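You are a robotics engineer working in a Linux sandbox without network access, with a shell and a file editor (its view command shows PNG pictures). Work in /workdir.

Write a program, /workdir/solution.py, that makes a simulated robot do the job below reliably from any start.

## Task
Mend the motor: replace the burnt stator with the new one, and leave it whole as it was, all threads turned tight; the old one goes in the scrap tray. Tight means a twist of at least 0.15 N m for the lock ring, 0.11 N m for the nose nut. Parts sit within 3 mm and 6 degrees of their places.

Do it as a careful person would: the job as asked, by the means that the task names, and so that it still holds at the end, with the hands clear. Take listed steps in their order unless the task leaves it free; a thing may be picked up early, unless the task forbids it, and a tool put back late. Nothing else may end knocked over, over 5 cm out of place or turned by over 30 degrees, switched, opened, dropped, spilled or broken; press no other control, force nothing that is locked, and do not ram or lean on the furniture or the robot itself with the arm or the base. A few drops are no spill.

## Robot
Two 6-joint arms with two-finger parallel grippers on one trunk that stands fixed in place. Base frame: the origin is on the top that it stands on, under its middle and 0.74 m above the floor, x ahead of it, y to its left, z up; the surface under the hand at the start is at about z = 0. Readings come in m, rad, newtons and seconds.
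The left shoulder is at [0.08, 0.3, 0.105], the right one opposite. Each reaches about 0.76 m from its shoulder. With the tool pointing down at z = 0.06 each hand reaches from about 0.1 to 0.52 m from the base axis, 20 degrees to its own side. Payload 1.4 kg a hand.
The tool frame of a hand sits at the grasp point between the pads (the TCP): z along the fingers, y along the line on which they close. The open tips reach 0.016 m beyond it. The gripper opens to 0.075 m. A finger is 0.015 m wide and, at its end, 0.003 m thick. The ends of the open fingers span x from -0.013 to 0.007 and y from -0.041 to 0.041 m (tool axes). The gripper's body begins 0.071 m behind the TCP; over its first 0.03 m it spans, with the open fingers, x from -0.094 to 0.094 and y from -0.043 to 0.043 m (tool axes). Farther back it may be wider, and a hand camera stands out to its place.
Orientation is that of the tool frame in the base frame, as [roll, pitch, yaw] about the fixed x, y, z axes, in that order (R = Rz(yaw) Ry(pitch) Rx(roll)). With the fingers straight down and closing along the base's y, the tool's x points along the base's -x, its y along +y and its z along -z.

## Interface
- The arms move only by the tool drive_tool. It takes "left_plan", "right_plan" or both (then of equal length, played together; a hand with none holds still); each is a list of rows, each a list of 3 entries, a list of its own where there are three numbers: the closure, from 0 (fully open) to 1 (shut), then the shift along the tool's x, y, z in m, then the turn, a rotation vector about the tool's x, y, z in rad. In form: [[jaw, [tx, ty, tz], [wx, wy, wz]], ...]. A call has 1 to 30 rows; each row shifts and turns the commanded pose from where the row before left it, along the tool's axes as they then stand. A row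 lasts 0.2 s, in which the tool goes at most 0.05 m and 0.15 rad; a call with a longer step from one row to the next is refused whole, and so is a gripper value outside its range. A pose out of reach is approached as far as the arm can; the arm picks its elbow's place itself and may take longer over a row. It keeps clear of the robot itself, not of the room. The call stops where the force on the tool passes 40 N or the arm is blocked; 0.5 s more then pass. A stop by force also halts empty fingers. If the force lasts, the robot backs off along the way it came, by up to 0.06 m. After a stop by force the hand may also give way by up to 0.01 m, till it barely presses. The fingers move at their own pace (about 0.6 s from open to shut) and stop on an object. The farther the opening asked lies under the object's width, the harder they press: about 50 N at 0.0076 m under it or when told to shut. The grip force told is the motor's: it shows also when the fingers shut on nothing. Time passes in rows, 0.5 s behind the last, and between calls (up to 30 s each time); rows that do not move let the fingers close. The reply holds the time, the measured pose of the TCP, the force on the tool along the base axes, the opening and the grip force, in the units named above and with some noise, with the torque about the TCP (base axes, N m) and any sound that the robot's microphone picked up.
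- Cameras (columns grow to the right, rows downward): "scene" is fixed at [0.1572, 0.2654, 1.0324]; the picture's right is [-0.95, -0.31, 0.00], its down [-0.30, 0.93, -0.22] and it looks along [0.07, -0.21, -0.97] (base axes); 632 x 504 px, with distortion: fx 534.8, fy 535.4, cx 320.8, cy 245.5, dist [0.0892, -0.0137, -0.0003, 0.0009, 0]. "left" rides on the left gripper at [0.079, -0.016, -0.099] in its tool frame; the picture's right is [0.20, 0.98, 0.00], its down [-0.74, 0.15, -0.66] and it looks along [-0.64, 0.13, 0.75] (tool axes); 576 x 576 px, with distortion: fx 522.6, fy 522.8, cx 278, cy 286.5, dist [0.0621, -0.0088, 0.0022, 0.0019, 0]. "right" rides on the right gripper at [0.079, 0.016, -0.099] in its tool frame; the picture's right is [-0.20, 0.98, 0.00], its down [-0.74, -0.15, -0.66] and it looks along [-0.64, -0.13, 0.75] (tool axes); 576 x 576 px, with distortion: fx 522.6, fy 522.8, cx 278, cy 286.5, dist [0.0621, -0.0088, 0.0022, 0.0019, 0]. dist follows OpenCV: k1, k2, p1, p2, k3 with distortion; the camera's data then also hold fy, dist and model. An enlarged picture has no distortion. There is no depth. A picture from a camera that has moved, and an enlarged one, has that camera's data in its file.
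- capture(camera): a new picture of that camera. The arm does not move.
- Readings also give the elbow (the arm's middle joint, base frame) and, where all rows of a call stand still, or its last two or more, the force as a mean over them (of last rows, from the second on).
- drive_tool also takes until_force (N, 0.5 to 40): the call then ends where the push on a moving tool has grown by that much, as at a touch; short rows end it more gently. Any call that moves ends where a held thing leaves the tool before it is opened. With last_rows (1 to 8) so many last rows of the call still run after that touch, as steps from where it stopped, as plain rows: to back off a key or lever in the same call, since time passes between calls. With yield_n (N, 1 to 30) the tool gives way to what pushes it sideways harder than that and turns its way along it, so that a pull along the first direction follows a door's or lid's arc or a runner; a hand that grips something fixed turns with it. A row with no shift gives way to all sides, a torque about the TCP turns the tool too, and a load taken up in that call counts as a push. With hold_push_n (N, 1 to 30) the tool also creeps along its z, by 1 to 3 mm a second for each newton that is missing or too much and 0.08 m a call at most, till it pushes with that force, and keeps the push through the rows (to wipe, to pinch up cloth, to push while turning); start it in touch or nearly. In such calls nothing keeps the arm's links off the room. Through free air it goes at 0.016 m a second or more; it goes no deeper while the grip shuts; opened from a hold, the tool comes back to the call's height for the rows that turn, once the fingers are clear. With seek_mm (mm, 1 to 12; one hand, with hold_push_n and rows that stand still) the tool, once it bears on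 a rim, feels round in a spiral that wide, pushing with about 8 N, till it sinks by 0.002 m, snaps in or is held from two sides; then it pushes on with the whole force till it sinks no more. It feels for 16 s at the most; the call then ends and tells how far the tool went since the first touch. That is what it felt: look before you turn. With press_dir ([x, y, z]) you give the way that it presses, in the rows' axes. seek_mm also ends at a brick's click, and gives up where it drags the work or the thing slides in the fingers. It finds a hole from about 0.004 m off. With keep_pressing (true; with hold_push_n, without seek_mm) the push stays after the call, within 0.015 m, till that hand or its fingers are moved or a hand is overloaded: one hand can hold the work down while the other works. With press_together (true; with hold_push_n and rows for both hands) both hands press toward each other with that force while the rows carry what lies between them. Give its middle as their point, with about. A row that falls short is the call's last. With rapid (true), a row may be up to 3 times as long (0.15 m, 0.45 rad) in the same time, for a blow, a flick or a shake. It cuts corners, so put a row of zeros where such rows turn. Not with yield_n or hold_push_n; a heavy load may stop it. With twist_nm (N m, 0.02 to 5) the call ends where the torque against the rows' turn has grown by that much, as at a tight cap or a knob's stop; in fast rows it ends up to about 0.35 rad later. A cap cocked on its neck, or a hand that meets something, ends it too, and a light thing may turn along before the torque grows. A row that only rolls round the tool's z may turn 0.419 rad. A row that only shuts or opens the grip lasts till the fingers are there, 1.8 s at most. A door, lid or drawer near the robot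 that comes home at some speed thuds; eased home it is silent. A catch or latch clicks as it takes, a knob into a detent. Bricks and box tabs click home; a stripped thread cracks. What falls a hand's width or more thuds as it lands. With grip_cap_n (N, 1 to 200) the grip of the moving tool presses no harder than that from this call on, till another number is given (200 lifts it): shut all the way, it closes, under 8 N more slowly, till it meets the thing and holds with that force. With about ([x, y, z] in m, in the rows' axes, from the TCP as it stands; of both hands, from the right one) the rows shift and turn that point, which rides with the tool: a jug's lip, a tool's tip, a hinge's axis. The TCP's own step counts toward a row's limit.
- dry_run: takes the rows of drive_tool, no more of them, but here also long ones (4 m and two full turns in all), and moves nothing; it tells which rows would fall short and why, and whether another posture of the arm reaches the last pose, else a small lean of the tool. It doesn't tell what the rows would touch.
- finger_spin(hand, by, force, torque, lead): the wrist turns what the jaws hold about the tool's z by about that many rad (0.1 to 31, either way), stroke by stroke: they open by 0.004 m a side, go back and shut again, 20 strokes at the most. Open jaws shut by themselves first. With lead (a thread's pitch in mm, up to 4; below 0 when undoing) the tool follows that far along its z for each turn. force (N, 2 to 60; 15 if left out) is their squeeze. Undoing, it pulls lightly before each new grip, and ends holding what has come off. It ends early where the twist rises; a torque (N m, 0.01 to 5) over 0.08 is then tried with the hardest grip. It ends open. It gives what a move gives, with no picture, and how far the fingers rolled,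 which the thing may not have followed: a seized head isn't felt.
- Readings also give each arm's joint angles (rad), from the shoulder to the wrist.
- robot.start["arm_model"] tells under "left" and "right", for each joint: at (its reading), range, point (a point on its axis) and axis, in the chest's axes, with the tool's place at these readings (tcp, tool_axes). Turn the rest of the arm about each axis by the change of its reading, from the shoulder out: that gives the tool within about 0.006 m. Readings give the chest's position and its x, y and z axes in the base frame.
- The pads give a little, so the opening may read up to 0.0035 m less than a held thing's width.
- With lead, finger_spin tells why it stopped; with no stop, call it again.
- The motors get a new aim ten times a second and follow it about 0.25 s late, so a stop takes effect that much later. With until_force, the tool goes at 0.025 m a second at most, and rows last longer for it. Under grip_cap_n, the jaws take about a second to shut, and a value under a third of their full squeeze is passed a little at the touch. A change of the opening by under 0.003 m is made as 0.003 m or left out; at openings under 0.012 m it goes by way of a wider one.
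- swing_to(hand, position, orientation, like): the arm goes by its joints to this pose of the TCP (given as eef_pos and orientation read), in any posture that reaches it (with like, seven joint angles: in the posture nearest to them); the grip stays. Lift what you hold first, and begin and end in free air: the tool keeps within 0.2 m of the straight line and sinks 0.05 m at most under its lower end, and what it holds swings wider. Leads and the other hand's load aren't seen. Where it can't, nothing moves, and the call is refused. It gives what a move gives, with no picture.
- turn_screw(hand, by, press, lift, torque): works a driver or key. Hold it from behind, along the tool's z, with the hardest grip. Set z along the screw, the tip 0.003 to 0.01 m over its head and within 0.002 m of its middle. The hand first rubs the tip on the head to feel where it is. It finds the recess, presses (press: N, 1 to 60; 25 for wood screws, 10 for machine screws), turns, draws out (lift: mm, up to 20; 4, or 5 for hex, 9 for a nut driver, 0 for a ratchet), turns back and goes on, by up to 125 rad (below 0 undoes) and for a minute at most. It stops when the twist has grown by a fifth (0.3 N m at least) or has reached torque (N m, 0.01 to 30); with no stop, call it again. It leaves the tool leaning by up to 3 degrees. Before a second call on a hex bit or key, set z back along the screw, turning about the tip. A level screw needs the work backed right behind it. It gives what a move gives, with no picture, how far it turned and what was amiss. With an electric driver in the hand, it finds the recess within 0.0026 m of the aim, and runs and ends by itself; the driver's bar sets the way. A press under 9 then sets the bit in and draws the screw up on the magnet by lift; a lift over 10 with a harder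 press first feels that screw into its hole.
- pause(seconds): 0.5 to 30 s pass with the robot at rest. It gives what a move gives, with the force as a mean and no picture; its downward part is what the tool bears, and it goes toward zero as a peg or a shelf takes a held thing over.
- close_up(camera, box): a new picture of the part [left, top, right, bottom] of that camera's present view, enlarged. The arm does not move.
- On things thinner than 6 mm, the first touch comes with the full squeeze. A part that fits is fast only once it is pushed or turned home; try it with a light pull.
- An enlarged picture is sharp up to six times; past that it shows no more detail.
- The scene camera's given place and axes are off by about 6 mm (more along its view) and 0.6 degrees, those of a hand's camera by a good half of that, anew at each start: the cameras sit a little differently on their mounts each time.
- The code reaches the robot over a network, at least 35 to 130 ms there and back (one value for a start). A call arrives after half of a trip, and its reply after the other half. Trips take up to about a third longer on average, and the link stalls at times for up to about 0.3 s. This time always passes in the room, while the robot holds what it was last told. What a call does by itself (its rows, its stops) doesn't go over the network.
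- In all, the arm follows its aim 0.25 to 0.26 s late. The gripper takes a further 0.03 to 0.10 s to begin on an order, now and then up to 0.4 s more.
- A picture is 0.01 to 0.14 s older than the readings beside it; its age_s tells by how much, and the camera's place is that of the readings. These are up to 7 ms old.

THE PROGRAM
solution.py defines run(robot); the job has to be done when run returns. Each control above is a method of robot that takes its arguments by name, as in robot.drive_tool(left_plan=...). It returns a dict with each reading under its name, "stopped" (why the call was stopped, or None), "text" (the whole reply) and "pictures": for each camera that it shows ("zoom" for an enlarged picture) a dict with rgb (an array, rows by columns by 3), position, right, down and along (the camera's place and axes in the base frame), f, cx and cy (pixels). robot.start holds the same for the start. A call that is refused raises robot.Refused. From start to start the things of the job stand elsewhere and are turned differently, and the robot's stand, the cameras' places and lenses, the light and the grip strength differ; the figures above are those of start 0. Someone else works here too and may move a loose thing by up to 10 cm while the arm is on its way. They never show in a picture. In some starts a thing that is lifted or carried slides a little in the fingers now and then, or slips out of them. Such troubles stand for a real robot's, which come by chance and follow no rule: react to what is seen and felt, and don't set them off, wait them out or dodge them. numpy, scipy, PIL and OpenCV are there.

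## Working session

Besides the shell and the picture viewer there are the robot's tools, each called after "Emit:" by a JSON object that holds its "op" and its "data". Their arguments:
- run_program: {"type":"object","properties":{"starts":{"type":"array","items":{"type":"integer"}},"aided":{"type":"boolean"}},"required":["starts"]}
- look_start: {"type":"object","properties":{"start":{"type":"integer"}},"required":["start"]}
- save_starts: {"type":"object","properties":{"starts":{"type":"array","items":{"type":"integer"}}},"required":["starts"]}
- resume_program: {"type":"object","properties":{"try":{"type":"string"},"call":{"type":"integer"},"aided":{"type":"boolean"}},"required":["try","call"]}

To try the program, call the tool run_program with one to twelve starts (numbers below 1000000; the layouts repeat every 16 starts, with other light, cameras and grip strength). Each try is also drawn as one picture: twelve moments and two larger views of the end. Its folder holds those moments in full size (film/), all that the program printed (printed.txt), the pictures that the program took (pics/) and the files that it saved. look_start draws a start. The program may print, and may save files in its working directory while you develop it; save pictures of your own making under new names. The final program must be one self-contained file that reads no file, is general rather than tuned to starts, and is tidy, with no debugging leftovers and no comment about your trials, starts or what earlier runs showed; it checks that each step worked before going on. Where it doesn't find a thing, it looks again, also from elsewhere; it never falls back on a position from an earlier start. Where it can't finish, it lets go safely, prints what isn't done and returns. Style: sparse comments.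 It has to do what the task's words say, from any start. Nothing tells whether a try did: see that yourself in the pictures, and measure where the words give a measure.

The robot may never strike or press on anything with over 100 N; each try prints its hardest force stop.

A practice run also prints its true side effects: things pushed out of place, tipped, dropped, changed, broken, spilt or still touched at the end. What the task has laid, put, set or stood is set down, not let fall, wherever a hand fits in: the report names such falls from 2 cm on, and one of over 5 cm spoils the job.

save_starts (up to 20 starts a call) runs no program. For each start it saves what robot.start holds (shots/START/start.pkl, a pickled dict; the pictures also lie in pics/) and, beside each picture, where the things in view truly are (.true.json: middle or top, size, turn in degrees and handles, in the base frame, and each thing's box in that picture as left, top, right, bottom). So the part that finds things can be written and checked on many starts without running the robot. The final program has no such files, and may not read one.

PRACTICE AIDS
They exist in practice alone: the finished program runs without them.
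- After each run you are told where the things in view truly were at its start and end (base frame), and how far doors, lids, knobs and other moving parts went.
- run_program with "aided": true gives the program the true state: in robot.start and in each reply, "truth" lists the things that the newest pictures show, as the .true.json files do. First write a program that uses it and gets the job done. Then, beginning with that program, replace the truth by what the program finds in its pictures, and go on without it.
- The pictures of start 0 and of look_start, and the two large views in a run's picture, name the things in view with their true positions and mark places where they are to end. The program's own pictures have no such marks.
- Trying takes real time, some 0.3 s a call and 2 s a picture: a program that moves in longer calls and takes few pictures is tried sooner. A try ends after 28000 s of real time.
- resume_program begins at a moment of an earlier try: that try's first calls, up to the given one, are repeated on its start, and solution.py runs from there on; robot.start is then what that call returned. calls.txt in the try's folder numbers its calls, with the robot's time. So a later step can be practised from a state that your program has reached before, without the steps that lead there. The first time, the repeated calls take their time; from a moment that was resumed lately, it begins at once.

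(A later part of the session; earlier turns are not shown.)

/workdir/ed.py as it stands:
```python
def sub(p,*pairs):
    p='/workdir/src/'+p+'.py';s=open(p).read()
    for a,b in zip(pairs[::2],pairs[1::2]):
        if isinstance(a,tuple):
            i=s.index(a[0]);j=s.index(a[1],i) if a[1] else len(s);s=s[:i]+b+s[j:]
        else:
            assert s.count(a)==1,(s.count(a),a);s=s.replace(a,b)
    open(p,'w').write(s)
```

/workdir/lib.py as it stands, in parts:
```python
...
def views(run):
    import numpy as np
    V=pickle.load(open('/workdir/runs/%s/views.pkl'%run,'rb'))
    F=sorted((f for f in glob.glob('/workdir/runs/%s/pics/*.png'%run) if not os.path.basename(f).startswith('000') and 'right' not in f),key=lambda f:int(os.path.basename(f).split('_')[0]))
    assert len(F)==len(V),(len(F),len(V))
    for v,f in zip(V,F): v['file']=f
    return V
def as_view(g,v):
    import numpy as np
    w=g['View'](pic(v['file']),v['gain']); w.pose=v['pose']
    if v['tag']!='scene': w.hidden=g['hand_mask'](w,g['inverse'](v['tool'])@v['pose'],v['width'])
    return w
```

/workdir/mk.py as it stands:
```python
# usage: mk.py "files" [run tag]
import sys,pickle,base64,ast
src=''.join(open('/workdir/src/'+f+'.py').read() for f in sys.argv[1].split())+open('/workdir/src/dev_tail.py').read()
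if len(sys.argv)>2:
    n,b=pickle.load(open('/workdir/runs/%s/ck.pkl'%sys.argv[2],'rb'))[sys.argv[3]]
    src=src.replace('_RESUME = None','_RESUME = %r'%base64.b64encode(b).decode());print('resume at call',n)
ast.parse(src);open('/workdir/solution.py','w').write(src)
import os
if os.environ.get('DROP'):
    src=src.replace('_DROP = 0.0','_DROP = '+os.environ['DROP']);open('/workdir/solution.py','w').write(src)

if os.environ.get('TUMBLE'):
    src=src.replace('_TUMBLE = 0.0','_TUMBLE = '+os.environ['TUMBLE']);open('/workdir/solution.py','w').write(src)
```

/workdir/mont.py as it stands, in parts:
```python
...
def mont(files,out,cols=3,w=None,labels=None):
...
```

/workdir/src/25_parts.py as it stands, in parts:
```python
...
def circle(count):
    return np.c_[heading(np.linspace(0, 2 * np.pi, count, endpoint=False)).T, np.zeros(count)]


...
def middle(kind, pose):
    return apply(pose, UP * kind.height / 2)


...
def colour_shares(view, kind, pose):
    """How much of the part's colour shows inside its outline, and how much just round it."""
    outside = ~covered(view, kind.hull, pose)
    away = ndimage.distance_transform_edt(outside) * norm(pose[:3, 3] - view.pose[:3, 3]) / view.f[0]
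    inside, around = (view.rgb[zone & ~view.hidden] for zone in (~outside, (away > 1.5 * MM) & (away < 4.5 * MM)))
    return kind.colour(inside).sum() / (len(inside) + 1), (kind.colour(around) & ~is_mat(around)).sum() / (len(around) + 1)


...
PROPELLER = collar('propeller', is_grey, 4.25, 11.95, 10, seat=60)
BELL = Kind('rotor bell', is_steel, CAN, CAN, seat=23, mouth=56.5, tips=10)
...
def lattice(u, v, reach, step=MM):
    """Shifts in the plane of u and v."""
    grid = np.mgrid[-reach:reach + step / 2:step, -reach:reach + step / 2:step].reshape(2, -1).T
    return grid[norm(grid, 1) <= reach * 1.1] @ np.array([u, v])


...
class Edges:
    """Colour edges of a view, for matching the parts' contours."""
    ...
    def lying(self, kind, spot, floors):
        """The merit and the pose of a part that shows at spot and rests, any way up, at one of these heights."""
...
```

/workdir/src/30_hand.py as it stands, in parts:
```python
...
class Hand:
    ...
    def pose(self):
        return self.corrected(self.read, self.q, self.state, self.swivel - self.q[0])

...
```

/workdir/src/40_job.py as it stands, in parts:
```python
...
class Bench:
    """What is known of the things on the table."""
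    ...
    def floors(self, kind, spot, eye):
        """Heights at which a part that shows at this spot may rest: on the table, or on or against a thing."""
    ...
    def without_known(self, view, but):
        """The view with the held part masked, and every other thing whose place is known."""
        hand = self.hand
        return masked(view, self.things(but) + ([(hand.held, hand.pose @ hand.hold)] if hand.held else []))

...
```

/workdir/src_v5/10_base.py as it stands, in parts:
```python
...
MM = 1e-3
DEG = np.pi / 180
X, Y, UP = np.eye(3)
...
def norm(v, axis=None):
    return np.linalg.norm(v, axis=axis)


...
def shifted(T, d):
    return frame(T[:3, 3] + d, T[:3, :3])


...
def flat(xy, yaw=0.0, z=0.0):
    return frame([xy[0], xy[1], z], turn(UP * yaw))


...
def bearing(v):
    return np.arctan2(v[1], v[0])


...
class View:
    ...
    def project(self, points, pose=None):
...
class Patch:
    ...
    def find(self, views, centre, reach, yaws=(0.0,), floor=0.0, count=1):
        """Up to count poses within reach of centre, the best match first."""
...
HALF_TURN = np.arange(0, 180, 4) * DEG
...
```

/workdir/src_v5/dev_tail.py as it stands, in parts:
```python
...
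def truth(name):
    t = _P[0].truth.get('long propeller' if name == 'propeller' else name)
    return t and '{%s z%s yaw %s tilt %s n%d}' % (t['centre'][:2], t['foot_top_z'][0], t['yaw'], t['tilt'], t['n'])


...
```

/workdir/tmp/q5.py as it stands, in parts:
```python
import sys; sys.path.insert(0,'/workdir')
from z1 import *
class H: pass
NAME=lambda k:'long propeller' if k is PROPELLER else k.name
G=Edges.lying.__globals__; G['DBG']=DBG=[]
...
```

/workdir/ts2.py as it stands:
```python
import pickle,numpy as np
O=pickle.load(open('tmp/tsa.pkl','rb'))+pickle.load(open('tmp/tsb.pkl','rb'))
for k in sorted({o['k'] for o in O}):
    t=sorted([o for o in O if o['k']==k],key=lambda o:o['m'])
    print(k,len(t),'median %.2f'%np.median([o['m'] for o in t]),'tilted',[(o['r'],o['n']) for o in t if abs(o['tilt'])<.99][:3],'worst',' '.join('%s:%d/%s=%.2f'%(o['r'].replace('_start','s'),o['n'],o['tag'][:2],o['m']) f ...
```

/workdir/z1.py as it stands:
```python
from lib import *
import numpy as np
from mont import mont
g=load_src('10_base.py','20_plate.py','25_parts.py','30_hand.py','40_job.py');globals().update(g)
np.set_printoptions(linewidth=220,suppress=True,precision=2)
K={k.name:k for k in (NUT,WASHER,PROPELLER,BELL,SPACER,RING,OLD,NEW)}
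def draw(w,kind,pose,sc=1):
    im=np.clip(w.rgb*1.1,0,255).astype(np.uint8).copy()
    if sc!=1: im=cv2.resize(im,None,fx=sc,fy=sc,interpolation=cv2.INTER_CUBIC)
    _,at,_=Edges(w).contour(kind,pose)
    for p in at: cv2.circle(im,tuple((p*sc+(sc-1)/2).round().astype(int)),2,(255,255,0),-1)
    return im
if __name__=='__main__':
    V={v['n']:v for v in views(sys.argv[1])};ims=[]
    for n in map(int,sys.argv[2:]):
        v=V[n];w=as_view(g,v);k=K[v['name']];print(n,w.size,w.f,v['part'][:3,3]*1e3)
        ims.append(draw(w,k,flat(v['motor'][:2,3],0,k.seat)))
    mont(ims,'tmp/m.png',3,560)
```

```bash
cd /workdir && cat > tmp/q6.py <<'E'
import sys; sys.path.insert(0,'/workdir')
from z1 import *
class H: pass
NAME=lambda k:'long propeller' if k is PROPELLER else k.name
def bench(v,k):
    T=v['truth'];h=H();h.motor=v['motor'];h.held=None;b=Bench(h);b.stack={}
    for o in K.values():
        t=T.get(NAME(o))
        if not t or o is k: continue
        P=flat(t['centre'][:2],t['yaw']*DEG,t['foot_top_z'][0])
        if norm(P[:2,3]-b.axis)<0.015: b.stack[o]=o.seat; b.blades=t['yaw']*DEG if o is PROPELLER else b.blades
        elif P[2,3]<0.01: b.places[o]=P
    return b
if __name__=='__main__':
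  ims=[]
  for a in sys.argv[1:]:
    r,n=a.split(':')[:2];v={v['n']:v for v in views(r)}[int(n)];k=K[v['name']];b=bench(v,k);t=v['truth'][NAME(k)]
    w=b.without_known(as_view(g,v),k);e=Edges(w)
    for spot in k.patch.find([w],np.array(t['centre'][:2])+.03,.12,HALF_TURN if k is PROPELLER else (0.,),count=2):
        spot=shifted(spot,UP*k.patch.level);fl=b.floors(k,spot[:3,3],w.pose[:3,3])
        m,p=e.lying(k,spot,fl)
        print(a,'spot',spot[:3,3]*1e3,'yaw',bearing(spot[:2,0])/DEG,'floors',fl*1e3,'truth',t['centre'],t['yaw'],'->',round(m,2),middle(k,p)*1e3,p[:3,2],colour_shares(w,k,p))
        im=draw(w,k,p);cv2.circle(im,tuple(w.project(spot[:3,3]).astype(int)),5,(255,0,0),-1);im[w.hidden]//=2;ims.append(im)
  mont(ims,'tmp/m.png',3,520)
E
OMP_NUM_THREADS=1 python3 tmp/q6.py 031_start107:604 031_start99:824 031_start99:828 031_start99:943
```

```text
031_start107:604 spot [211.   163.    14.88] yaw 0.0 floors [-4.  0.  4.] truth [0.201, 0.169, 0.013] 174.0 -> 0.75 [202.91 167.36  20.65] [0. 0. 1.] (np.float64(0.24938203790167537), np.float64(0.0))
031_start107:604 spot [275.   111.    14.88] yaw 0.0 floors [-4.  0.  4.  8.] truth [0.201, 0.169, 0.013] 174.0 -> 0.2 [277.36 112.18  15.78] [ 1.   -0.    0.03] (np.float64(0.17398373983739837), np.float64(0.016))
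031_start99:824 spot [387.  80.   5.] yaw 92.0 floors [-4.  0.  4.] truth [0.383, 0.152, 0.01] -89.0 -> 0.36 [385.23  50.13   4.49] [0. 0. 1.] (np.float64(0.5680672268907563), np.float64(0.22276621787025705))
031_start99:824 spot [383. 216.   5.] yaw 92.0 floors [-4.  0.  4.] truth [0.383, 0.152, 0.01] -89.0 -> 0.09 [377.56 174.02   1.08] [-0. -0.  1.] (np.float64(0.1649200220628792), np.float64(0.23765144454799628))
031_start99:943 spot [387. 150.   5.] yaw 92.0 floors [-4.  0.  4.  8. 12. 16.] truth [0.383, 0.152, 0.01] -89.0 -> 0.82 [384.01 154.77  12.  ] [ 0.47 -0.    0.88] (np.float64(0.865625), np.float64(0.11066559743384122))
031_start99:943 spot [387. 298.   5.] yaw 88.0 floors [-4.  0.  4.] truth [0.383, 0.152, 0.01] -89.0 -> 0.29 [384.77 254.51   1.63] [0. 0. 1.] (np.float64(0.41239109390125844), np.float64(0.17071376011773362))
```

View /workdir/tmp/m.png

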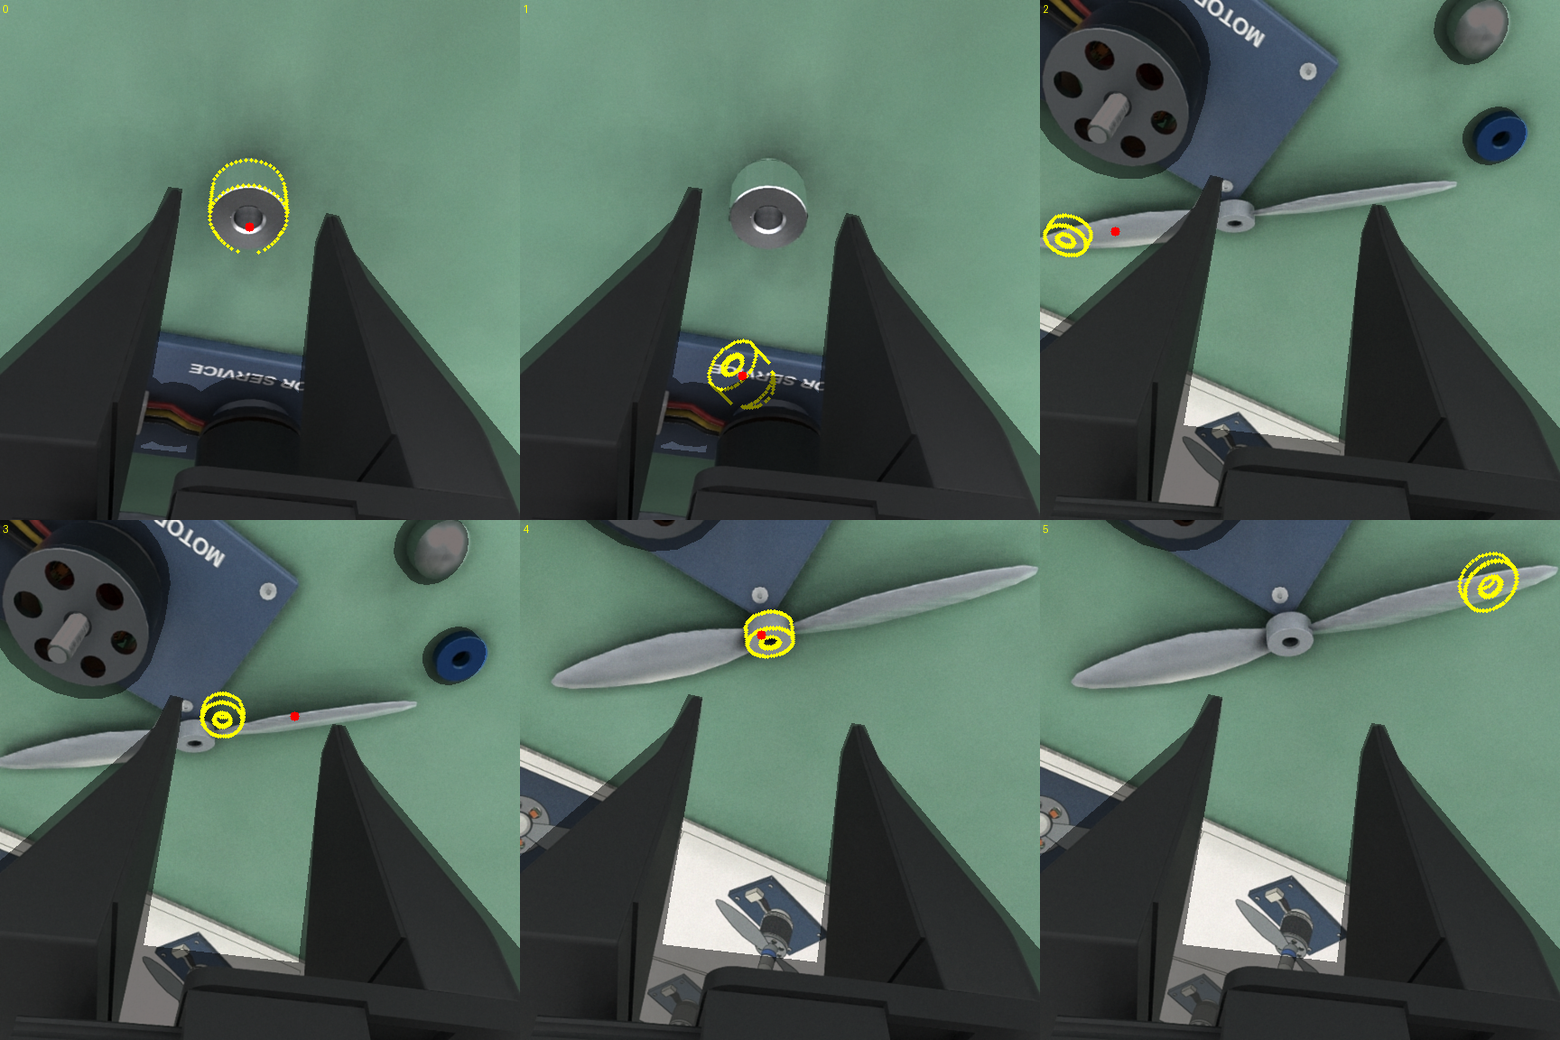

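```bash
cd /workdir && python3 - <<'E'
from ed import sub
sub('25_parts',"shifts = lattice(X, Y, 25 * MM if kind is BELL else 10 * MM)","shifts = lattice(X, Y, max(10 * MM, 0.7 * kind.height))")
E
export OMP_NUM_THREADS=1; python3 td.py 031_start107:604; (timeout 550 python3 ts.py tmp/tsa.pkl 030_start80 030_start81 030_start82 030_start83 030_start84 030_start85 & timeout 550 python3 ts.py tmp/tsb.pkl 030_start86 030_start88 030_start89 030_start92 030_start93; wait); python3 ts2.py
```

```text
031_start107:604 truth [0.201, 0.169, 0.013] 180 seen ([0.202, 0.168, 0.011], 180) 0.4s [[0.72, 0.2], [0.72, 0.24]]
brass spacer 33 median 0.98 tilted [] worst 030s92:418/pi=0.00 030s80:411/pi=0.47 030s80:213/se=0.93 030s85:210/se=0.93 030s85:405/pi=0.93 030s83:213/se=0.93
burnt stator 11 median 0.99 tilted [] worst 030s80:294/se=0.00 030s85:286/se=0.91 030s93:285/se=0.96 030s89:290/se=0.98 030s83:289/se=0.99 030s86:291/se=0.99
lock ring 33 median 0.99 tilted [] worst 030s80:330/pi=0.00 030s80:332/pi=0.00 030s83:348/pi=0.00 030s92:337/pi=0.49 030s83:270/se=0.90 030s83:350/pi=0.92
new stator 27 median 0.98 tilted [] worst 030s84:337/wa=0.00 030s83:297/pi=0.86 030s89:295/pi=0.90 030s85:291/pi=0.91 030s80:299/pi=0.92 030s83:319/pi=0.93
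nose nut 33 median 0.98 tilted [] worst 030s83:138/se=0.89 030s89:594/pi=0.90 030s83:541/pi=0.91 030s89:137/se=0.94 030s84:569/pi=0.94 030s82:517/pi=0.95
propeller 31 median 0.90 tilted [] worst 030s83:491/pi=0.82 030s83:174/se=0.84 030s85:462/pi=0.86 030s86:476/pi=0.86 030s84:520/pi=0.87 030s80:482/pi=0.87
propeller washer 33 median 1.00 tilted [] worst 030s85:488/pi=0.93 030s85:155/se=0.93 030s83:514/pi=0.94 030s85:490/pi=0.97 030s81:156/se=0.98 030s80:508/pi=0.98
rotor bell 37 median 0.98 tilted [] worst 030s89:457/wa=0.00 030s89:460/wa=0.00 030s93:436/pi=0.00 030s89:441/pi=0.54 030s85:191/se=0.84 030s80:194/se=0.85
```

```bash
cd /workdir && OMP_NUM_THREADS=1 python3 td.py 030_start92:418 030_start80:294 030_start80:330 030_start80:332 030_start83:348 030_start84:337 030_start89:457 030_start89:460 030_start93:436 030_start80:411 030_start92:337 030_start89:441 | cut -c1-200
```

```text
030_start92:418 truth [0.22, 0.118, 0.005] 0 seen ([0.222, 0.123, 0.004], 0) 0.1s [[0.9], [0.9]]
030_start80:294 truth [0.167, -0.101, 0.011] 0 seen ([0.174, -0.111, 0.017], 0) 0.2s [[0.88], [0.88]]
030_start80:330 truth [0.323, 0.425, 0.005] 0 seen ([0.315, 0.421, -0.0], 0) 0.1s [[0.87], [0.87]]
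030_start80:332 truth [0.323, 0.425, 0.005] 0 seen ([0.315, 0.42, 0.0], 0) 0.1s [[0.89], [0.89]]
030_start83:348 truth [0.222, 0.418, 0.005] 0 seen ([0.221, 0.422, 0.002], 0) 0.1s [[0.84], [0.84]]
030_start84:337 truth [0.231, 0.506, 0.007] 0 seen ([0.221, 0.506, 0.011], 0) 0.1s [[0.92], [0.92]]
030_start89:457 truth [0.45, 0.412, 0.018] 180 seen ([0.452, 0.411, 0.012], 180) 0.4s [[0.78], [0.78]]
030_start89:460 truth [0.45, 0.412, 0.018] 180 seen ([0.45, 0.41, 0.013], 179) 0.4s [[0.8], [0.8]]
030_start93:436 truth [0.234, 0.384, 0.018] 0 seen ([0.252, 0.381, 0.018], 0) 0.4s [[0.93], [0.93, -0.81]]
030_start80:411 truth [0.275, 0.385, 0.005] 0 seen ([0.269, 0.381, 0.0], 0) 0.1s [[0.79], [0.79]]
030_start92:337 truth [0.302, 0.428, 0.005] 0 seen ([0.307, 0.434, 0.001], 0) 0.1s [[0.92], [0.92]]
030_start89:441 truth [0.387, 0.453, 0.018] 0 seen ([0.389, 0.451, 0.016], 0) 0.4s [[0.88], [0.88]]
```

View /workdir/tmp/m.png

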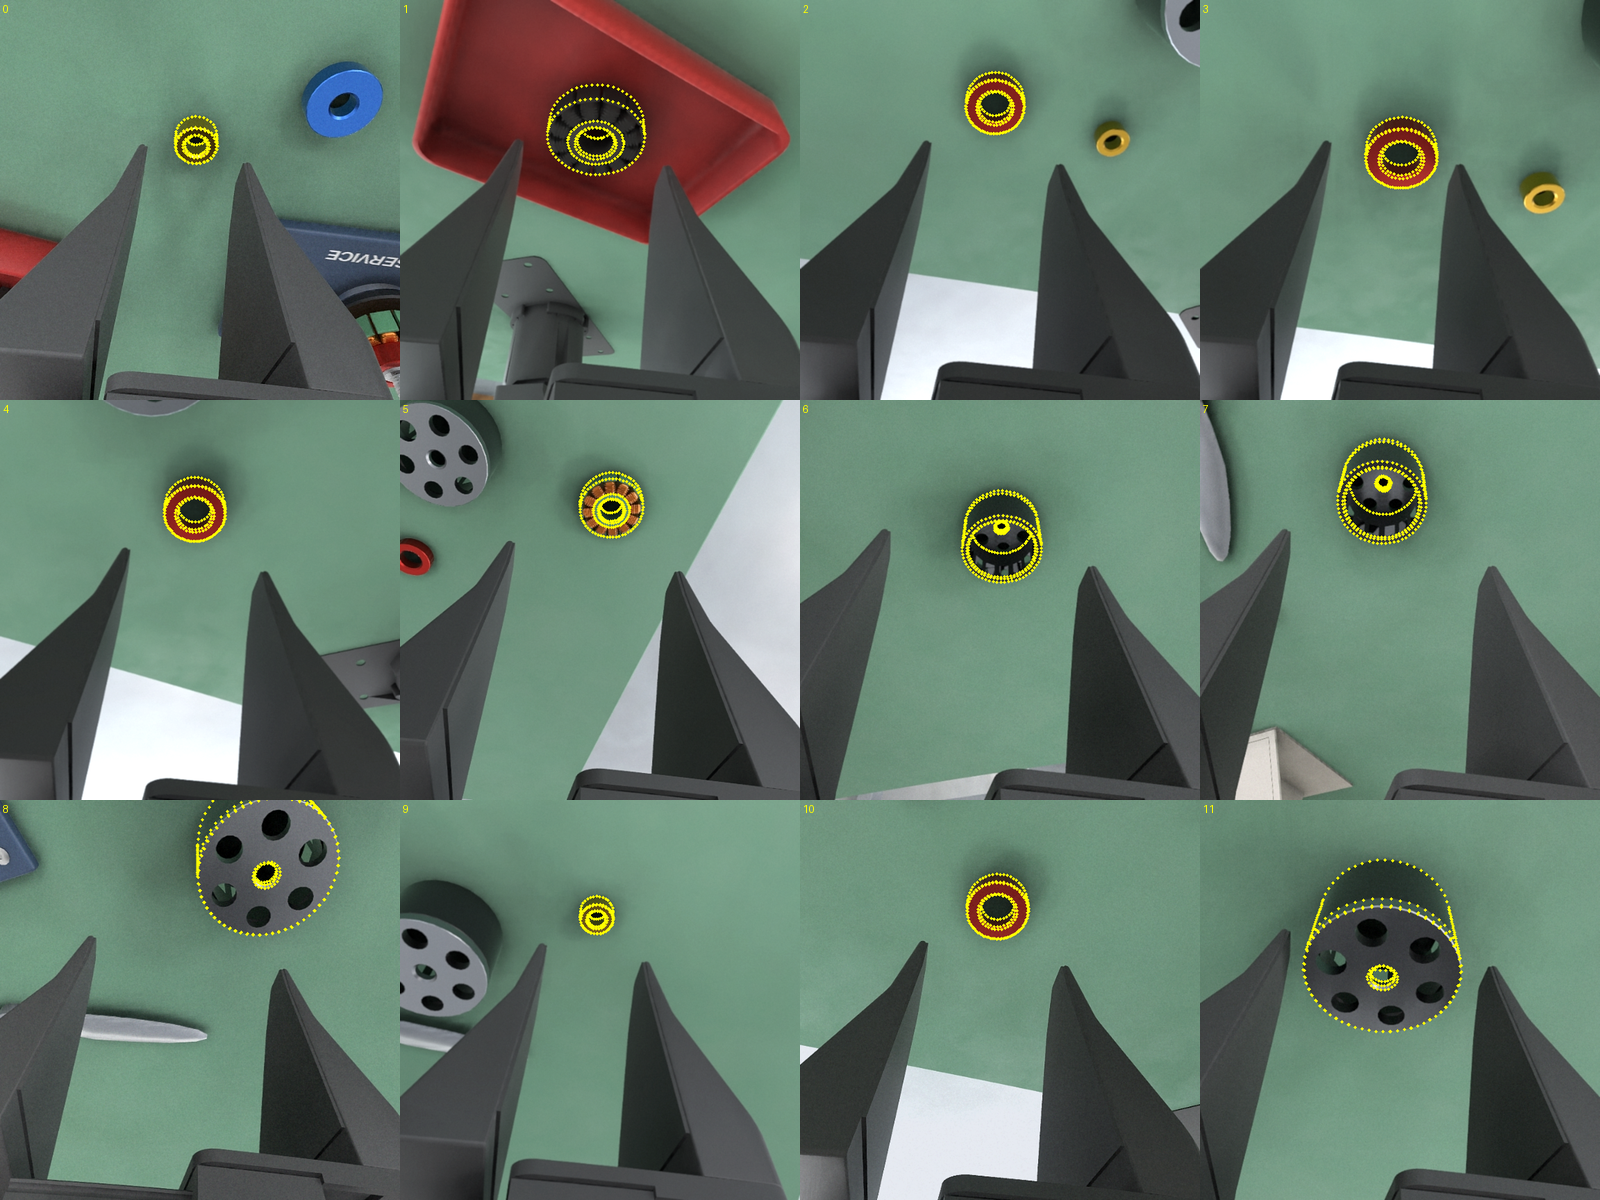

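```bash
cd /workdir && DROP=0.3 python3 mk.py "10_base 20_plate 25_parts 30_hand 40_job" && cat dl.sh sy.sh
```

```text
#!/bin/bash
# dl.sh run : drops and mishaps
grep '@@\|\*\*\|force' runs/$1/say.txt | grep -v dry_run | sed 's/ tilt 0 / /g;s/  */ /g;s/Mishap in //' | cut -c1-${W:-150} | head -${N:-30}
#!/bin/bash
# sy.sh run from to
grep -v 'twirl\|comes_away(.*False\|learn_seat\|dry_run' runs/$1/say.txt | awk -v a=${2:-0} -v b=${3:-9999} '{n=substr($1,2)+0; if(n>=a&&n<=b)print}' | sed 's/ tilt 0//g;s/ -> None |/ |/;s/  */ /g' | cut -c1-${W:-190}
```

Emit:
{"op": "run_program", "data": {"starts": [97,99,101,102,107,110,112,113,114,115,116,117], "aided": true}}

```text
start 97: the program ran to its end; ended at 1273 s after 1017 calls; force stops 0; side effects: none; picture: runs/034_start97/film.png
truly, at the start (base frame, m): new stator middle [0.186, 0.123, 0.007], turned 135.0 degrees; rotor bell middle [0.396, 0.17, 0.041], turned -135.0 degrees; long propeller middle [0.396, 0.17, 0.065], turned -135.0 degrees; propeller washer middle [0.396, 0.17, 0.074], turned -135.0 degrees; nose nut middle [0.396, 0.17, 0.091], turned -135.0 degrees; burnt stator middle [0.396, 0.17, 0.029], turned -135.0 degrees; scrap tray top [0.326, -0.001, 0.004], turned -147.0 degrees; scrap tray middle [0.326, -0.001, 0.013], turned -147.0 degrees; leaflet middle [0.638, -0.055, 0.133], turned -121.0 degrees
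truly, at the end (base frame, m): new stator middle [0.396, 0.17, 0.029], turned 168.0 degrees; rotor bell middle [0.396, 0.17, 0.041], turned 123.0 degrees; long propeller middle [0.396, 0.17, 0.065], turned -131.0 degrees; propeller washer middle [0.396, 0.17, 0.074], turned -130.0 degrees; lock ring middle [0.396, 0.17, 0.04], turned -32.0 degrees; nose nut middle [0.396, 0.17, 0.091], turned -73.0 degrees; burnt stator middle [0.323, -0.001, 0.011], turned -160.0 degrees; scrap tray top [0.327, 0.0, 0.004], turned -147.0 degrees; scrap tray middle [0.327, 0.0, 0.013], turned -147.0 degrees; leaflet middle [0.638, -0.055, 0.133], turned -121.0 degrees

start 99: the program ran to its end; ended at 3342 s after 2310 calls; force stops 0; side effects: none; picture: runs/034_start99/film.png
truly, at the start (base frame, m): new stator middle [0.136, 0.209, 0.007], turned -159.0 degrees; rotor bell middle [0.29, 0.134, 0.041], turned -135.0 degrees; long propeller middle [0.29, 0.134, 0.065], turned -135.0 degrees; nose nut middle [0.29, 0.134, 0.091], turned -135.0 degrees; scrap tray top [0.244, -0.026, 0.004], turned -126.0 degrees; scrap tray middle [0.244, -0.026, 0.013], turned -126.0 degrees; leaflet middle [0.579, -0.016, 0.133], turned -139.0 degrees
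truly, at the end (base frame, m): new stator middle [0.29, 0.135, 0.029], turned -179.0 degrees; rotor bell middle [0.29, 0.135, 0.041], turned -147.0 degrees; long propeller middle [0.234, 0.21, 0.006], turned -105.0 degrees; propeller washer middle [0.34, 0.28, 0.004], turned -162.0 degrees; lock ring middle [0.29, 0.134, 0.04], turned -120.0 degrees; burnt stator middle [0.246, -0.026, 0.011], turned -162.0 degrees; scrap tray top [0.244, -0.026, 0.004], turned -126.0 degrees; scrap tray middle [0.244, -0.026, 0.013], turned -126.0 degrees; leaflet middle [0.579, -0.016, 0.133], turned -139.0 degrees
Stopped: something lies in the way. Not done: lay out the nose nut, put on the propeller, put on the propeller washer, put on the nose nut.

start 101: the program ran to its end; ended at 1590 s after 900 calls; force stops 0; side effects: none; picture: runs/034_start101/film.png
truly, at the start (base frame, m): new stator middle [0.122, 0.021, 0.007], turned 151.0 degrees; rotor bell middle [0.361, 0.205, 0.041], turned -135.0 degrees; long propeller middle [0.361, 0.205, 0.065], turned -135.0 degrees; propeller washer middle [0.361, 0.205, 0.074], turned -135.0 degrees; nose nut middle [0.361, 0.205, 0.091], turned -135.0 degrees; burnt stator middle [0.361, 0.205, 0.029], turned -135.0 degrees; scrap tray top [0.255, -0.014, 0.004], turned -135.0 degrees; leaflet middle [0.611, 0.046, 0.133], turned -148.0 degrees; scrap tray middle [0.255, -0.014, 0.013], turned -135.0 degrees
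truly, at the end (base frame, m): new stator middle [0.361, 0.205, 0.029], turned -151.0 degrees; rotor bell middle [0.36, 0.205, 0.041], turned -173.0 degrees; long propeller middle [0.36, 0.205, 0.065], turned -138.0 degrees; propeller washer middle [0.36, 0.205, 0.074], turned -131.0 degrees; lock ring middle [0.361, 0.205, 0.04], turned -37.0 degrees; nose nut middle [0.361, 0.205, 0.091], turned -70.0 degrees; burnt stator middle [0.258, -0.013, 0.011], turned -175.0 degrees; scrap tray top [0.255, -0.014, 0.004], turned -135.0 degrees; scrap tray middle [0.255, -0.014, 0.013], turned -135.0 degrees; leaflet middle [0.611, 0.046, 0.133], turned -148.0 degrees

start 102: the program ran to its end; ended at 881 s after 616 calls; force stops 0; side effects: none; picture: runs/034_start102/film.png
truly, at the start (base frame, m): new stator middle [0.269, 0.049, 0.007], turned 134.0 degrees; rotor bell middle [0.255, 0.17, 0.041], turned -135.0 degrees; long propeller middle [0.255, 0.17, 0.065], turned -135.0 degrees; propeller washer middle [0.255, 0.17, 0.074], turned -135.0 degrees; nose nut middle [0.255, 0.17, 0.091], turned -135.0 degrees; burnt stator middle [0.255, 0.17, 0.029], turned -135.0 degrees; scrap tray top [0.13, 0.092, 0.004], turned 126.0 degrees; leaflet middle [0.568, 0.04, 0.133], turned -120.0 degrees; scrap tray middle [0.13, 0.092, 0.013], turned 126.0 degrees
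truly, at the end (base frame, m): new stator middle [0.255, 0.17, 0.029], turned 151.0 degrees; brass spacer middle [0.302, 0.241, 0.007], turned -121.0 degrees; rotor bell middle [0.402, 0.428, 0.018], turned -81.0 degrees; long propeller middle [0.364, 0.323, 0.005], turned -66.0 degrees; propeller washer middle [0.392, 0.156, 0.004], turned -128.0 degrees; lock ring middle [0.255, 0.17, 0.04], turned -41.0 degrees; nose nut middle [0.337, 0.104, 0.013], turned -73.0 degrees; burnt stator middle [0.13, 0.094, 0.011], turned -102.0 degrees; scrap tray top [0.124, 0.088, 0.004], turned 130.0 degrees; leaflet middle [0.568, 0.04, 0.133], turned -120.0 degrees; scrap tray middle [0.124, 0.088, 0.013], turned 130.0 degrees
Stopped: the brass spacer lies out of reach. Not done: put on the brass spacer, put on the rotor bell, put on the propeller, put on the propeller washer, put on the nose nut.

start 107: the program ran to its end; ended at 2617 s after 1946 calls; force stops 1, the hardest at 42 N; side effects: none; picture: runs/034_start107/film.png
truly, at the start (base frame, m): new stator middle [0.168, -0.03, 0.007], turned -83.0 degrees; rotor bell middle [0.325, 0.099, 0.041], turned -135.0 degrees; long propeller middle [0.325, 0.099, 0.065], turned -135.0 degrees; propeller washer middle [0.325, 0.099, 0.074], turned -135.0 degrees; nose nut middle [0.325, 0.099, 0.091], turned -135.0 degrees; scrap tray top [0.219, -0.12, 0.004], turned -135.0 degrees; scrap tray middle [0.219, -0.12, 0.013], turned -135.0 degrees; leaflet middle [0.586, 0.026, 0.133], turned -123.0 degrees
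truly, at the end (base frame, m): new stator middle [0.325, 0.099, 0.029], turned -49.0 degrees; rotor bell middle [0.325, 0.099, 0.041], turned -140.0 degrees; long propeller middle [0.325, 0.099, 0.065], turned -133.0 degrees; propeller washer middle [0.325, 0.099, 0.074], turned -151.0 degrees; lock ring middle [0.325, 0.099, 0.04], turned -126.0 degrees; nose nut middle [0.325, 0.099, 0.091], turned -5.0 degrees; burnt stator middle [0.222, -0.122, 0.011], turned -145.0 degrees; scrap tray top [0.219, -0.12, 0.004], turned -135.0 degrees; scrap tray middle [0.219, -0.12, 0.013], turned -135.0 degrees; leaflet middle [0.586, 0.026, 0.133], turned -123.0 degrees

start 110: the program ran to its end; ended at 1448 s after 1462 calls; force stops 0; side effects: none; picture: runs/034_start110/film.png
truly, at the start (base frame, m): new stator middle [0.071, 0.055, 0.007], turned 179.0 degrees; rotor bell middle [0.325, 0.17, 0.041], turned -135.0 degrees; long propeller middle [0.325, 0.17, 0.065], turned -135.0 degrees; propeller washer middle [0.325, 0.17, 0.074], turned -135.0 degrees; nose nut middle [0.325, 0.17, 0.091], turned -135.0 degrees; scrap tray top [0.219, -0.049, 0.004], turned -135.0 degrees; scrap tray middle [0.219, -0.049, 0.013], turned -135.0 degrees; leaflet middle [0.603, 0.03, 0.133], turned -148.0 degrees
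truly, at the end (base frame, m): new stator middle [0.326, 0.17, 0.029], turned 55.0 degrees; rotor bell middle [0.325, 0.17, 0.041], turned -134.0 degrees; long propeller middle [0.325, 0.17, 0.065], turned 45.0 degrees; propeller washer middle [0.326, 0.17, 0.074], turned -142.0 degrees; lock ring middle [0.325, 0.17, 0.04], turned -143.0 degrees; nose nut middle [0.325, 0.17, 0.091], turned 151.0 degrees; burnt stator middle [0.219, -0.049, 0.011], turned -150.0 degrees; scrap tray top [0.219, -0.049, 0.004], turned -135.0 degrees; scrap tray middle [0.219, -0.049, 0.013], turned -135.0 degrees; leaflet middle [0.603, 0.03, 0.133], turned -148.0 degrees

start 112: the program ran to its end; ended at 934 s after 688 calls; force stops 0; side effects: none; picture: runs/034_start112/film.png
truly, at the start (base frame, m): new stator middle [0.19, 0.178, 0.007], turned 155.0 degrees; rotor bell middle [0.325, 0.099, 0.041], turned -135.0 degrees; long propeller middle [0.325, 0.099, 0.065], turned -135.0 degrees; propeller washer middle [0.325, 0.099, 0.074], turned -135.0 degrees; lock ring middle [0.325, 0.099, 0.04], turned -135.0 degrees; nose nut middle [0.325, 0.099, 0.091], turned -135.0 degrees; scrap tray top [0.168, -0.098, 0.004], turned -47.0 degrees; scrap tray middle [0.168, -0.098, 0.013], turned -47.0 degrees; leaflet middle [0.558, -0.138, 0.133], turned -121.0 degrees
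truly, at the end (base frame, m): new stator middle [0.326, 0.099, 0.029], turned 59.0 degrees; rotor bell middle [0.326, 0.099, 0.041], turned -136.0 degrees; long propeller middle [0.325, 0.099, 0.065], turned 46.0 degrees; propeller washer middle [0.326, 0.099, 0.074], turned -136.0 degrees; lock ring middle [0.325, 0.099, 0.04], turned -122.0 degrees; nose nut middle [0.325, 0.099, 0.091], turned 16.0 degrees; burnt stator middle [0.172, -0.096, 0.011], turned 144.0 degrees; scrap tray top [0.168, -0.098, 0.004], turned -47.0 degrees; scrap tray middle [0.168, -0.098, 0.013], turned -47.0 degrees; leaflet middle [0.558, -0.138, 0.133], turned -121.0 degrees

start 113: the program ran to its end; ended at 921 s after 711 calls; force stops 0; side effects: none; picture: runs/034_start113/film.png
truly, at the start (base frame, m): new stator middle [0.186, 0.123, 0.007], turned 135.0 degrees; rotor bell middle [0.396, 0.17, 0.041], turned -135.0 degrees; long propeller middle [0.396, 0.17, 0.065], turned -135.0 degrees; propeller washer middle [0.396, 0.17, 0.074], turned -135.0 degrees; nose nut middle [0.396, 0.17, 0.091], turned -135.0 degrees; scrap tray top [0.326, -0.001, 0.004], turned -147.0 degrees; scrap tray middle [0.326, -0.001, 0.013], turned -147.0 degrees; leaflet middle [0.638, -0.055, 0.133], turned -121.0 degrees
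truly, at the end (base frame, m): new stator middle [0.396, 0.17, 0.029], turned 157.0 degrees; rotor bell middle [0.396, 0.169, 0.041], turned -50.0 degrees; long propeller middle [0.396, 0.17, 0.065], turned -134.0 degrees; propeller washer middle [0.396, 0.17, 0.074], turned -123.0 degrees; lock ring middle [0.396, 0.17, 0.04], turned -125.0 degrees; nose nut middle [0.396, 0.17, 0.091], turned -72.0 degrees; burnt stator middle [0.328, -0.002, 0.011], turned -163.0 degrees; scrap tray top [0.326, -0.001, 0.004], turned -147.0 degrees; scrap tray middle [0.326, -0.001, 0.013], turned -147.0 degrees; leaflet middle [0.638, -0.055, 0.133], turned -121.0 degrees

start 114: the program ran to its end; ended at 1030 s after 731 calls; force stops 0; side effects: none; picture: runs/034_start114/film.png
truly, at the start (base frame, m): new stator middle [0.197, 0.255, 0.007], turned 24.0 degrees; rotor bell middle [0.361, 0.205, 0.041], turned -135.0 degrees; long propeller middle [0.361, 0.205, 0.065], turned -135.0 degrees; propeller washer middle [0.361, 0.205, 0.074], turned -135.0 degrees; nose nut middle [0.361, 0.205, 0.091], turned -135.0 degrees; burnt stator middle [0.361, 0.205, 0.029], turned -135.0 degrees; scrap tray top [0.291, 0.025, 0.004], turned 115.0 degrees; scrap tray middle [0.291, 0.025, 0.013], turned 115.0 degrees; leaflet middle [0.608, -0.011, 0.133], turned -128.0 degrees
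truly, at the end (base frame, m): new stator middle [0.361, 0.205, 0.029], turned 2.0 degrees; rotor bell middle [0.361, 0.205, 0.041], turned 153.0 degrees; long propeller middle [0.361, 0.205, 0.065], turned -137.0 degrees; propeller washer middle [0.36, 0.205, 0.074], turned -132.0 degrees; lock ring middle [0.361, 0.205, 0.04], turned -120.0 degrees; nose nut middle [0.361, 0.205, 0.091], turned -59.0 degrees; burnt stator middle [0.292, 0.022, 0.011], turned -131.0 degrees; scrap tray top [0.291, 0.025, 0.004], turned 115.0 degrees; scrap tray middle [0.291, 0.025, 0.013], turned 115.0 degrees; leaflet middle [0.608, -0.011, 0.133], turned -128.0 degrees

start 115: the program ran to its end; ended at 1339 s after 1272 calls; force stops 0; side effects: svc burnt was dropped, not set down; picture: runs/034_start115/film.png
truly, at the start (base frame, m): new stator middle [0.136, 0.209, 0.007], turned -159.0 degrees; rotor bell middle [0.29, 0.134, 0.041], turned -135.0 degrees; long propeller middle [0.29, 0.134, 0.065], turned -135.0 degrees; nose nut middle [0.29, 0.134, 0.091], turned -135.0 degrees; scrap tray top [0.244, -0.026, 0.004], turned -126.0 degrees; scrap tray middle [0.244, -0.026, 0.013], turned -126.0 degrees; leaflet middle [0.579, -0.016, 0.133], turned -139.0 degrees
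truly, at the end (base frame, m): new stator middle [0.29, 0.134, 0.029], turned -180.0 degrees; rotor bell middle [0.29, 0.134, 0.041], turned -137.0 degrees; long propeller middle [0.29, 0.134, 0.065], turned 45.0 degrees; propeller washer middle [0.29, 0.134, 0.074], turned -58.0 degrees; lock ring middle [0.29, 0.134, 0.04], turned -31.0 degrees; nose nut middle [0.29, 0.134, 0.091], turned 1.0 degrees; burnt stator middle [0.247, -0.028, 0.011], turned -174.0 degrees; scrap tray top [0.245, -0.025, 0.004], turned -126.0 degrees; scrap tray middle [0.245, -0.025, 0.013], turned -126.0 degrees; leaflet middle [0.579, -0.016, 0.133], turned -139.0 degrees

start 116: the program ran to its end; ended at 915 s after 685 calls; force stops 0; side effects: none; picture: runs/034_start116/film.png
truly, at the start (base frame, m): new stator middle [0.454, 0.113, 0.007], turned -35.0 degrees; rotor bell middle [0.325, 0.17, 0.041], turned -135.0 degrees; long propeller middle [0.325, 0.17, 0.065], turned -135.0 degrees; propeller washer middle [0.325, 0.17, 0.074], turned -135.0 degrees; nose nut middle [0.325, 0.17, 0.091], turned -135.0 degrees; burnt stator middle [0.325, 0.17, 0.029], turned -135.0 degrees; scrap tray top [0.226, 0.024, 0.004], turned -69.0 degrees; scrap tray middle [0.226, 0.024, 0.013], turned -69.0 degrees; leaflet middle [0.602, -0.117, 0.133], turned -135.0 degrees
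truly, at the end (base frame, m): new stator middle [0.326, 0.17, 0.029], turned -41.0 degrees; rotor bell middle [0.326, 0.17, 0.041], turned -79.0 degrees; long propeller middle [0.325, 0.17, 0.065], turned -136.0 degrees; propeller washer middle [0.326, 0.17, 0.074], turned -141.0 degrees; lock ring middle [0.325, 0.17, 0.04], turned -19.0 degrees; nose nut middle [0.325, 0.17, 0.091], turned -15.0 degrees; burnt stator middle [0.227, 0.028, 0.011], turned 96.0 degrees; scrap tray top [0.225, 0.024, 0.004], turned -68.0 degrees; scrap tray middle [0.225, 0.024, 0.013], turned -68.0 degrees; leaflet middle [0.602, -0.117, 0.133], turned -135.0 degrees

start 117: the program ran to its end; ended at 948 s after 697 calls; force stops 0; side effects: none; picture: runs/034_start117/film.png
truly, at the start (base frame, m): new stator middle [0.122, 0.021, 0.007], turned 151.0 degrees; rotor bell middle [0.361, 0.205, 0.041], turned -135.0 degrees; long propeller middle [0.361, 0.205, 0.065], turned -135.0 degrees; propeller washer middle [0.361, 0.205, 0.074], turned -135.0 degrees; nose nut middle [0.361, 0.205, 0.091], turned -135.0 degrees; scrap tray top [0.255, -0.014, 0.004], turned -135.0 degrees; leaflet middle [0.611, 0.046, 0.133], turned -148.0 degrees; scrap tray middle [0.255, -0.014, 0.013], turned -135.0 degrees
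truly, at the end (base frame, m): new stator middle [0.361, 0.205, 0.029], turned 132.0 degrees; rotor bell middle [0.36, 0.205, 0.041], turned -134.0 degrees; long propeller middle [0.36, 0.205, 0.065], turned -135.0 degrees; propeller washer middle [0.361, 0.205, 0.074], turned -132.0 degrees; lock ring middle [0.361, 0.205, 0.04], turned -129.0 degrees; nose nut middle [0.361, 0.205, 0.091], turned -56.0 degrees; burnt stator middle [0.254, -0.006, 0.011], turned -164.0 degrees; scrap tray top [0.255, -0.014, 0.004], turned -135.0 degrees; scrap tray middle [0.255, -0.014, 0.013], turned -135.0 degrees; leaflet middle [0.611, 0.046, 0.133], turned -148.0 degrees
```

```bash
cd /workdir; for s in 115 102; do echo == $s; N=24 ./dl.sh 034_start$s; done
```

```text
== 115
#129 t196 @@ DROP nose nut tilt 0.00 | tcp[ 13.5 58.3 136.4] r1.94 l0.00 w21.5 foot[ 13.5 57. 115.1] hold[ 1.4 0. 21.3] 0.2 tw-0.05
#130 t197 ** park(nut): the part slipped out of the fingers | tcp[ 13. 59. 136.3] r1.95 l0.00 w74.6 tw0.01
#140 t208 ** pick(nut .): the nose nut is not where it was | tcp[-0.9 75.5 40.8] r-0.43 l0.91 w43.6 tw-0.08
#510 t339 @@ DROP propeller washer tilt 0.00 | tcp[ 31.3 84.3 135.7] r0.01 l-0.00 w23.5 foot[ 30.6 84.5 118.2] hold[ 0.7 0. 17.5] -0.2 tw0.06
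#511 t341 ** park(washer): the part slipped out of the fingers | tcp[ 30.8 84.7 136. ] r0.02 l0.00 w74.6 tw0.00
#573 t434 @@ DROP brass spacer | tcp[-15. 117. 63.5] r0.01 l0.00 w14.7 foot[-14.7 117. 47.1] hold[-0.2 0. 16.4] -0.5 tw0.03
#574 t436 ** park(spacer): the part slipped out of the fingers | tcp[-16.1 117.7 62.3] r0.01 l-0.00 w74.7 tw0.01
#629 t525 @@ DROP lock ring tilt 0.25 | tcp[ 6.2 25.2 135.7] r1.94 l-0.25 w25.7 foot[ 5.6 19.2 117.8] hold[ 1.4 0. 18.8] -0.0 tw0.02
#630 t526 ** park(ring): the part slipped out of the fingers | tcp[ 6.4 25.3 135.8] r1.93 l-0.25 w74.7 tw0.00
#679 t592 @@ DROP burnt stator tilt 0.00 | tcp[ -52.6 -148. 135.4] r-0.00 l0.29 w40.6 foot[ -50.4 -151.9 118.7] hold[ 0.5 0. 17.3] -0.2 tw0.02
#680 t593 ** scrap(stator): the part slipped out of the fingers | tcp[ -52.1 -148.1 135.7] r-0.00 l0.29 w75.0 tw0.01
#722 t631 @@ DROP propeller washer | tcp[75.6 38.4 50.8] r1.19 l-0.01 w22.5 foot[74.7 37.8 35.4] hold[ 0.8 0. 15.4] 23.0 tw-0.01
#723 t632 ** park(washer): the part slipped out of the fingers | tcp[75.7 38.4 51.7] r1.19 l-0.01 w75.0 tw0.00
#769 t675 @@ DROP new stator | tcp[-154.3 76.6 77.7] r0.58 l-0.00 w40.8 foot[-155.8 77.1 61.2] hold[ 1.6 0. 16.5] 0.2 tw0.04
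#770 t676 ** offer(stator): the part slipped out of the fingers | tcp[-153.4 75.6 79.5] r0.58 l0.00 w74.7 tw-0.03
#810 t720 ** press(0.022): the new stator does not go down the shaft | tcp[ 1.9 -1.1 62.2] r0.00 l-0.00 w41.0 foot[ 0.6 -1.5 44.6] hold[ 0.8 -1. 17.6]
#948 t902 @@ DROP brass spacer | tcp[-21. 119.6 104.1] r0.01 l-0.02 w14.6 foot[-22. 119.8 86.9] hold[ 0.7 0. 17.1] 0.5 tw-0.04
#949 t903 ** offer(spacer): the part slipped out of the fingers | tcp[-20.7 119.4 105.7] r0.01 l-0.01 w75.0 tw0.00
#1027 t982 @@ DROP propeller | tcp[ 84.1 188. 73.3] r1.94 l0.01 w22.9 foot[ 84.3 186.4 56.4] hold[ 1.6 0. 16.9] -0.7 tw-0.01
#1028 t984 ** offer(propeller): the part slipped out of the fingers | tcp[ 84.5 187.8 75.9] r1.94 l0.01 w74.7 tw-0.03
#1071 t1036 @@ DROP propeller washer | tcp[ 2.7 -1. 118. ] r0.01 l-0.01 w23.8 foot[ 1.2 -0.1 100.5] hold[ 1.6 0. 17.5] -1.0 tw0.01
#1072 t1037 ** offer(washer): the part slipped out of the fingers | tcp[ 1.8 -0.6 116.9] r0.01 l-0.01 w75.0 tw0.05
#1119 t1079 @@ DROP nose nut | tcp[140.4 12.4 45.9] r-1.57 l-0.00 w21.1 foot[140. 12.6 28.3] hold[-0.1 0. 17.6] 1.7 tw-0.03
#1120 t1080 ** offer(nut): the part slipped out of the fingers | tcp[140.7 12.7 48.6] r-1.57 l-0.00 w75.0 tw-0.01
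== 102
#155 t227 @@ DROP propeller washer tilt 0.00 | tcp[ 0.1 -0.6 134.6] r-0.02 l-0.01 w23.8 foot[ -1.1 0.2 116.5] hold[ 1.3 0. 18.1] -0.0 tw-0.01
#156 t228 ** park(washer): the part slipped out of the fingers | tcp[ 0.5 -0.3 134.8] r-0.02 l-0.01 w74.9 tw-0.01
#224 t307 @@ DROP brass spacer | tcp[ 8.3 133.8 88.4] r-0.01 l0.01 w14.9 foot[ 7.7 133.8 71.5] hold[ 0.8 0. 16.9] -0.2 tw-0.03
#225 t308 ** park(spacer): the part slipped out of the fingers | tcp[ 7.8 133.7 87.4] r-0.01 l0.00 w74.9 tw0.02
#287 t416 @@ DROP lock ring | tcp[ 45.4 134.8 113.8] r1.93 l0.00 w25.7 foot[ 45.9 133.6 94.9] hold[ 1.3 0. 18.9] 0.2 tw-0.05
#288 t417 ** park(ring): the part slipped out of the fingers | tcp[ 45.3 135. 112.8] r1.93 l0.00 w74.9 tw-0.02
#305 t438 @@ DROP burnt stator tilt 0.25 | tcp[-76.2 -43.5 135.6] r-1.01 l-0.00 w40.6 foot[-75.5 -42.2 117.1] hold[ 1.5 0. 18.5] 0.1 tw-0.06
#306 t439 ** scrap(stator): the part slipped out of the fingers | tcp[-76.7 -44. 136.3] r-1.01 l-0.00 w74.6 tw-0.04
#467 t660 ** fetch(spacer): the brass spacer lies out of reach | tcp[ 0.7 -0.1 67.8] r0.23 l-0.00 w35.6 tw-0.03
#484 t676 ** fetch(spacer): the brass spacer lies out of reach | tcp[ 41.4 49.6 140. ] r1.60 l-0.00 w35.6 tw-0.05
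#497 t695 ** fetch(spacer): the brass spacer lies out of reach | tcp[ 39.4 50.2 140.3] r1.60 l-0.00 w35.6 tw-0.04
#510 t715 ** fetch(spacer): the brass spacer lies out of reach | tcp[ 41.5 48.6 140. ] r1.59 l-0.00 w35.6 tw-0.05
#523 t734 ** fetch(spacer): the brass spacer lies out of reach | tcp[ 40.5 49.8 139.6] r1.59 l-0.00 w35.6 tw-0.03
#536 t754 ** fetch(spacer): the brass spacer lies out of reach | tcp[ 41.2 50.1 140.7] r1.59 l-0.00 w35.6 tw-0.03
#549 t773 ** fetch(spacer): the brass spacer lies out of reach | tcp[ 39.6 49.1 139.7] r1.59 l-0.00 w35.6 tw-0.04
#562 t793 ** fetch(spacer): the brass spacer lies out of reach | tcp[ 41.4 49.7 139.9] r1.59 l-0.00 w35.6 tw-0.04
#575 t813 ** fetch(spacer): the brass spacer lies out of reach | tcp[ 41. 48.2 141.1] r1.59 l-0.00 w35.6 tw-0.04
#588 t832 ** fetch(spacer): the brass spacer lies out of reach | tcp[ 39.8 49. 141.6] r1.60 l-0.00 w35.6 tw-0.04
#601 t852 ** fetch(spacer): the brass spacer lies out of reach | tcp[ 39.6 49.8 141.1] r1.59 l-0.00 w35.6 tw-0.07
#614 t871 ** fetch(spacer): the brass spacer lies out of reach | tcp[ 40.6 49.3 141.5] r1.60 l-0.00 w35.6 tw0.01
```

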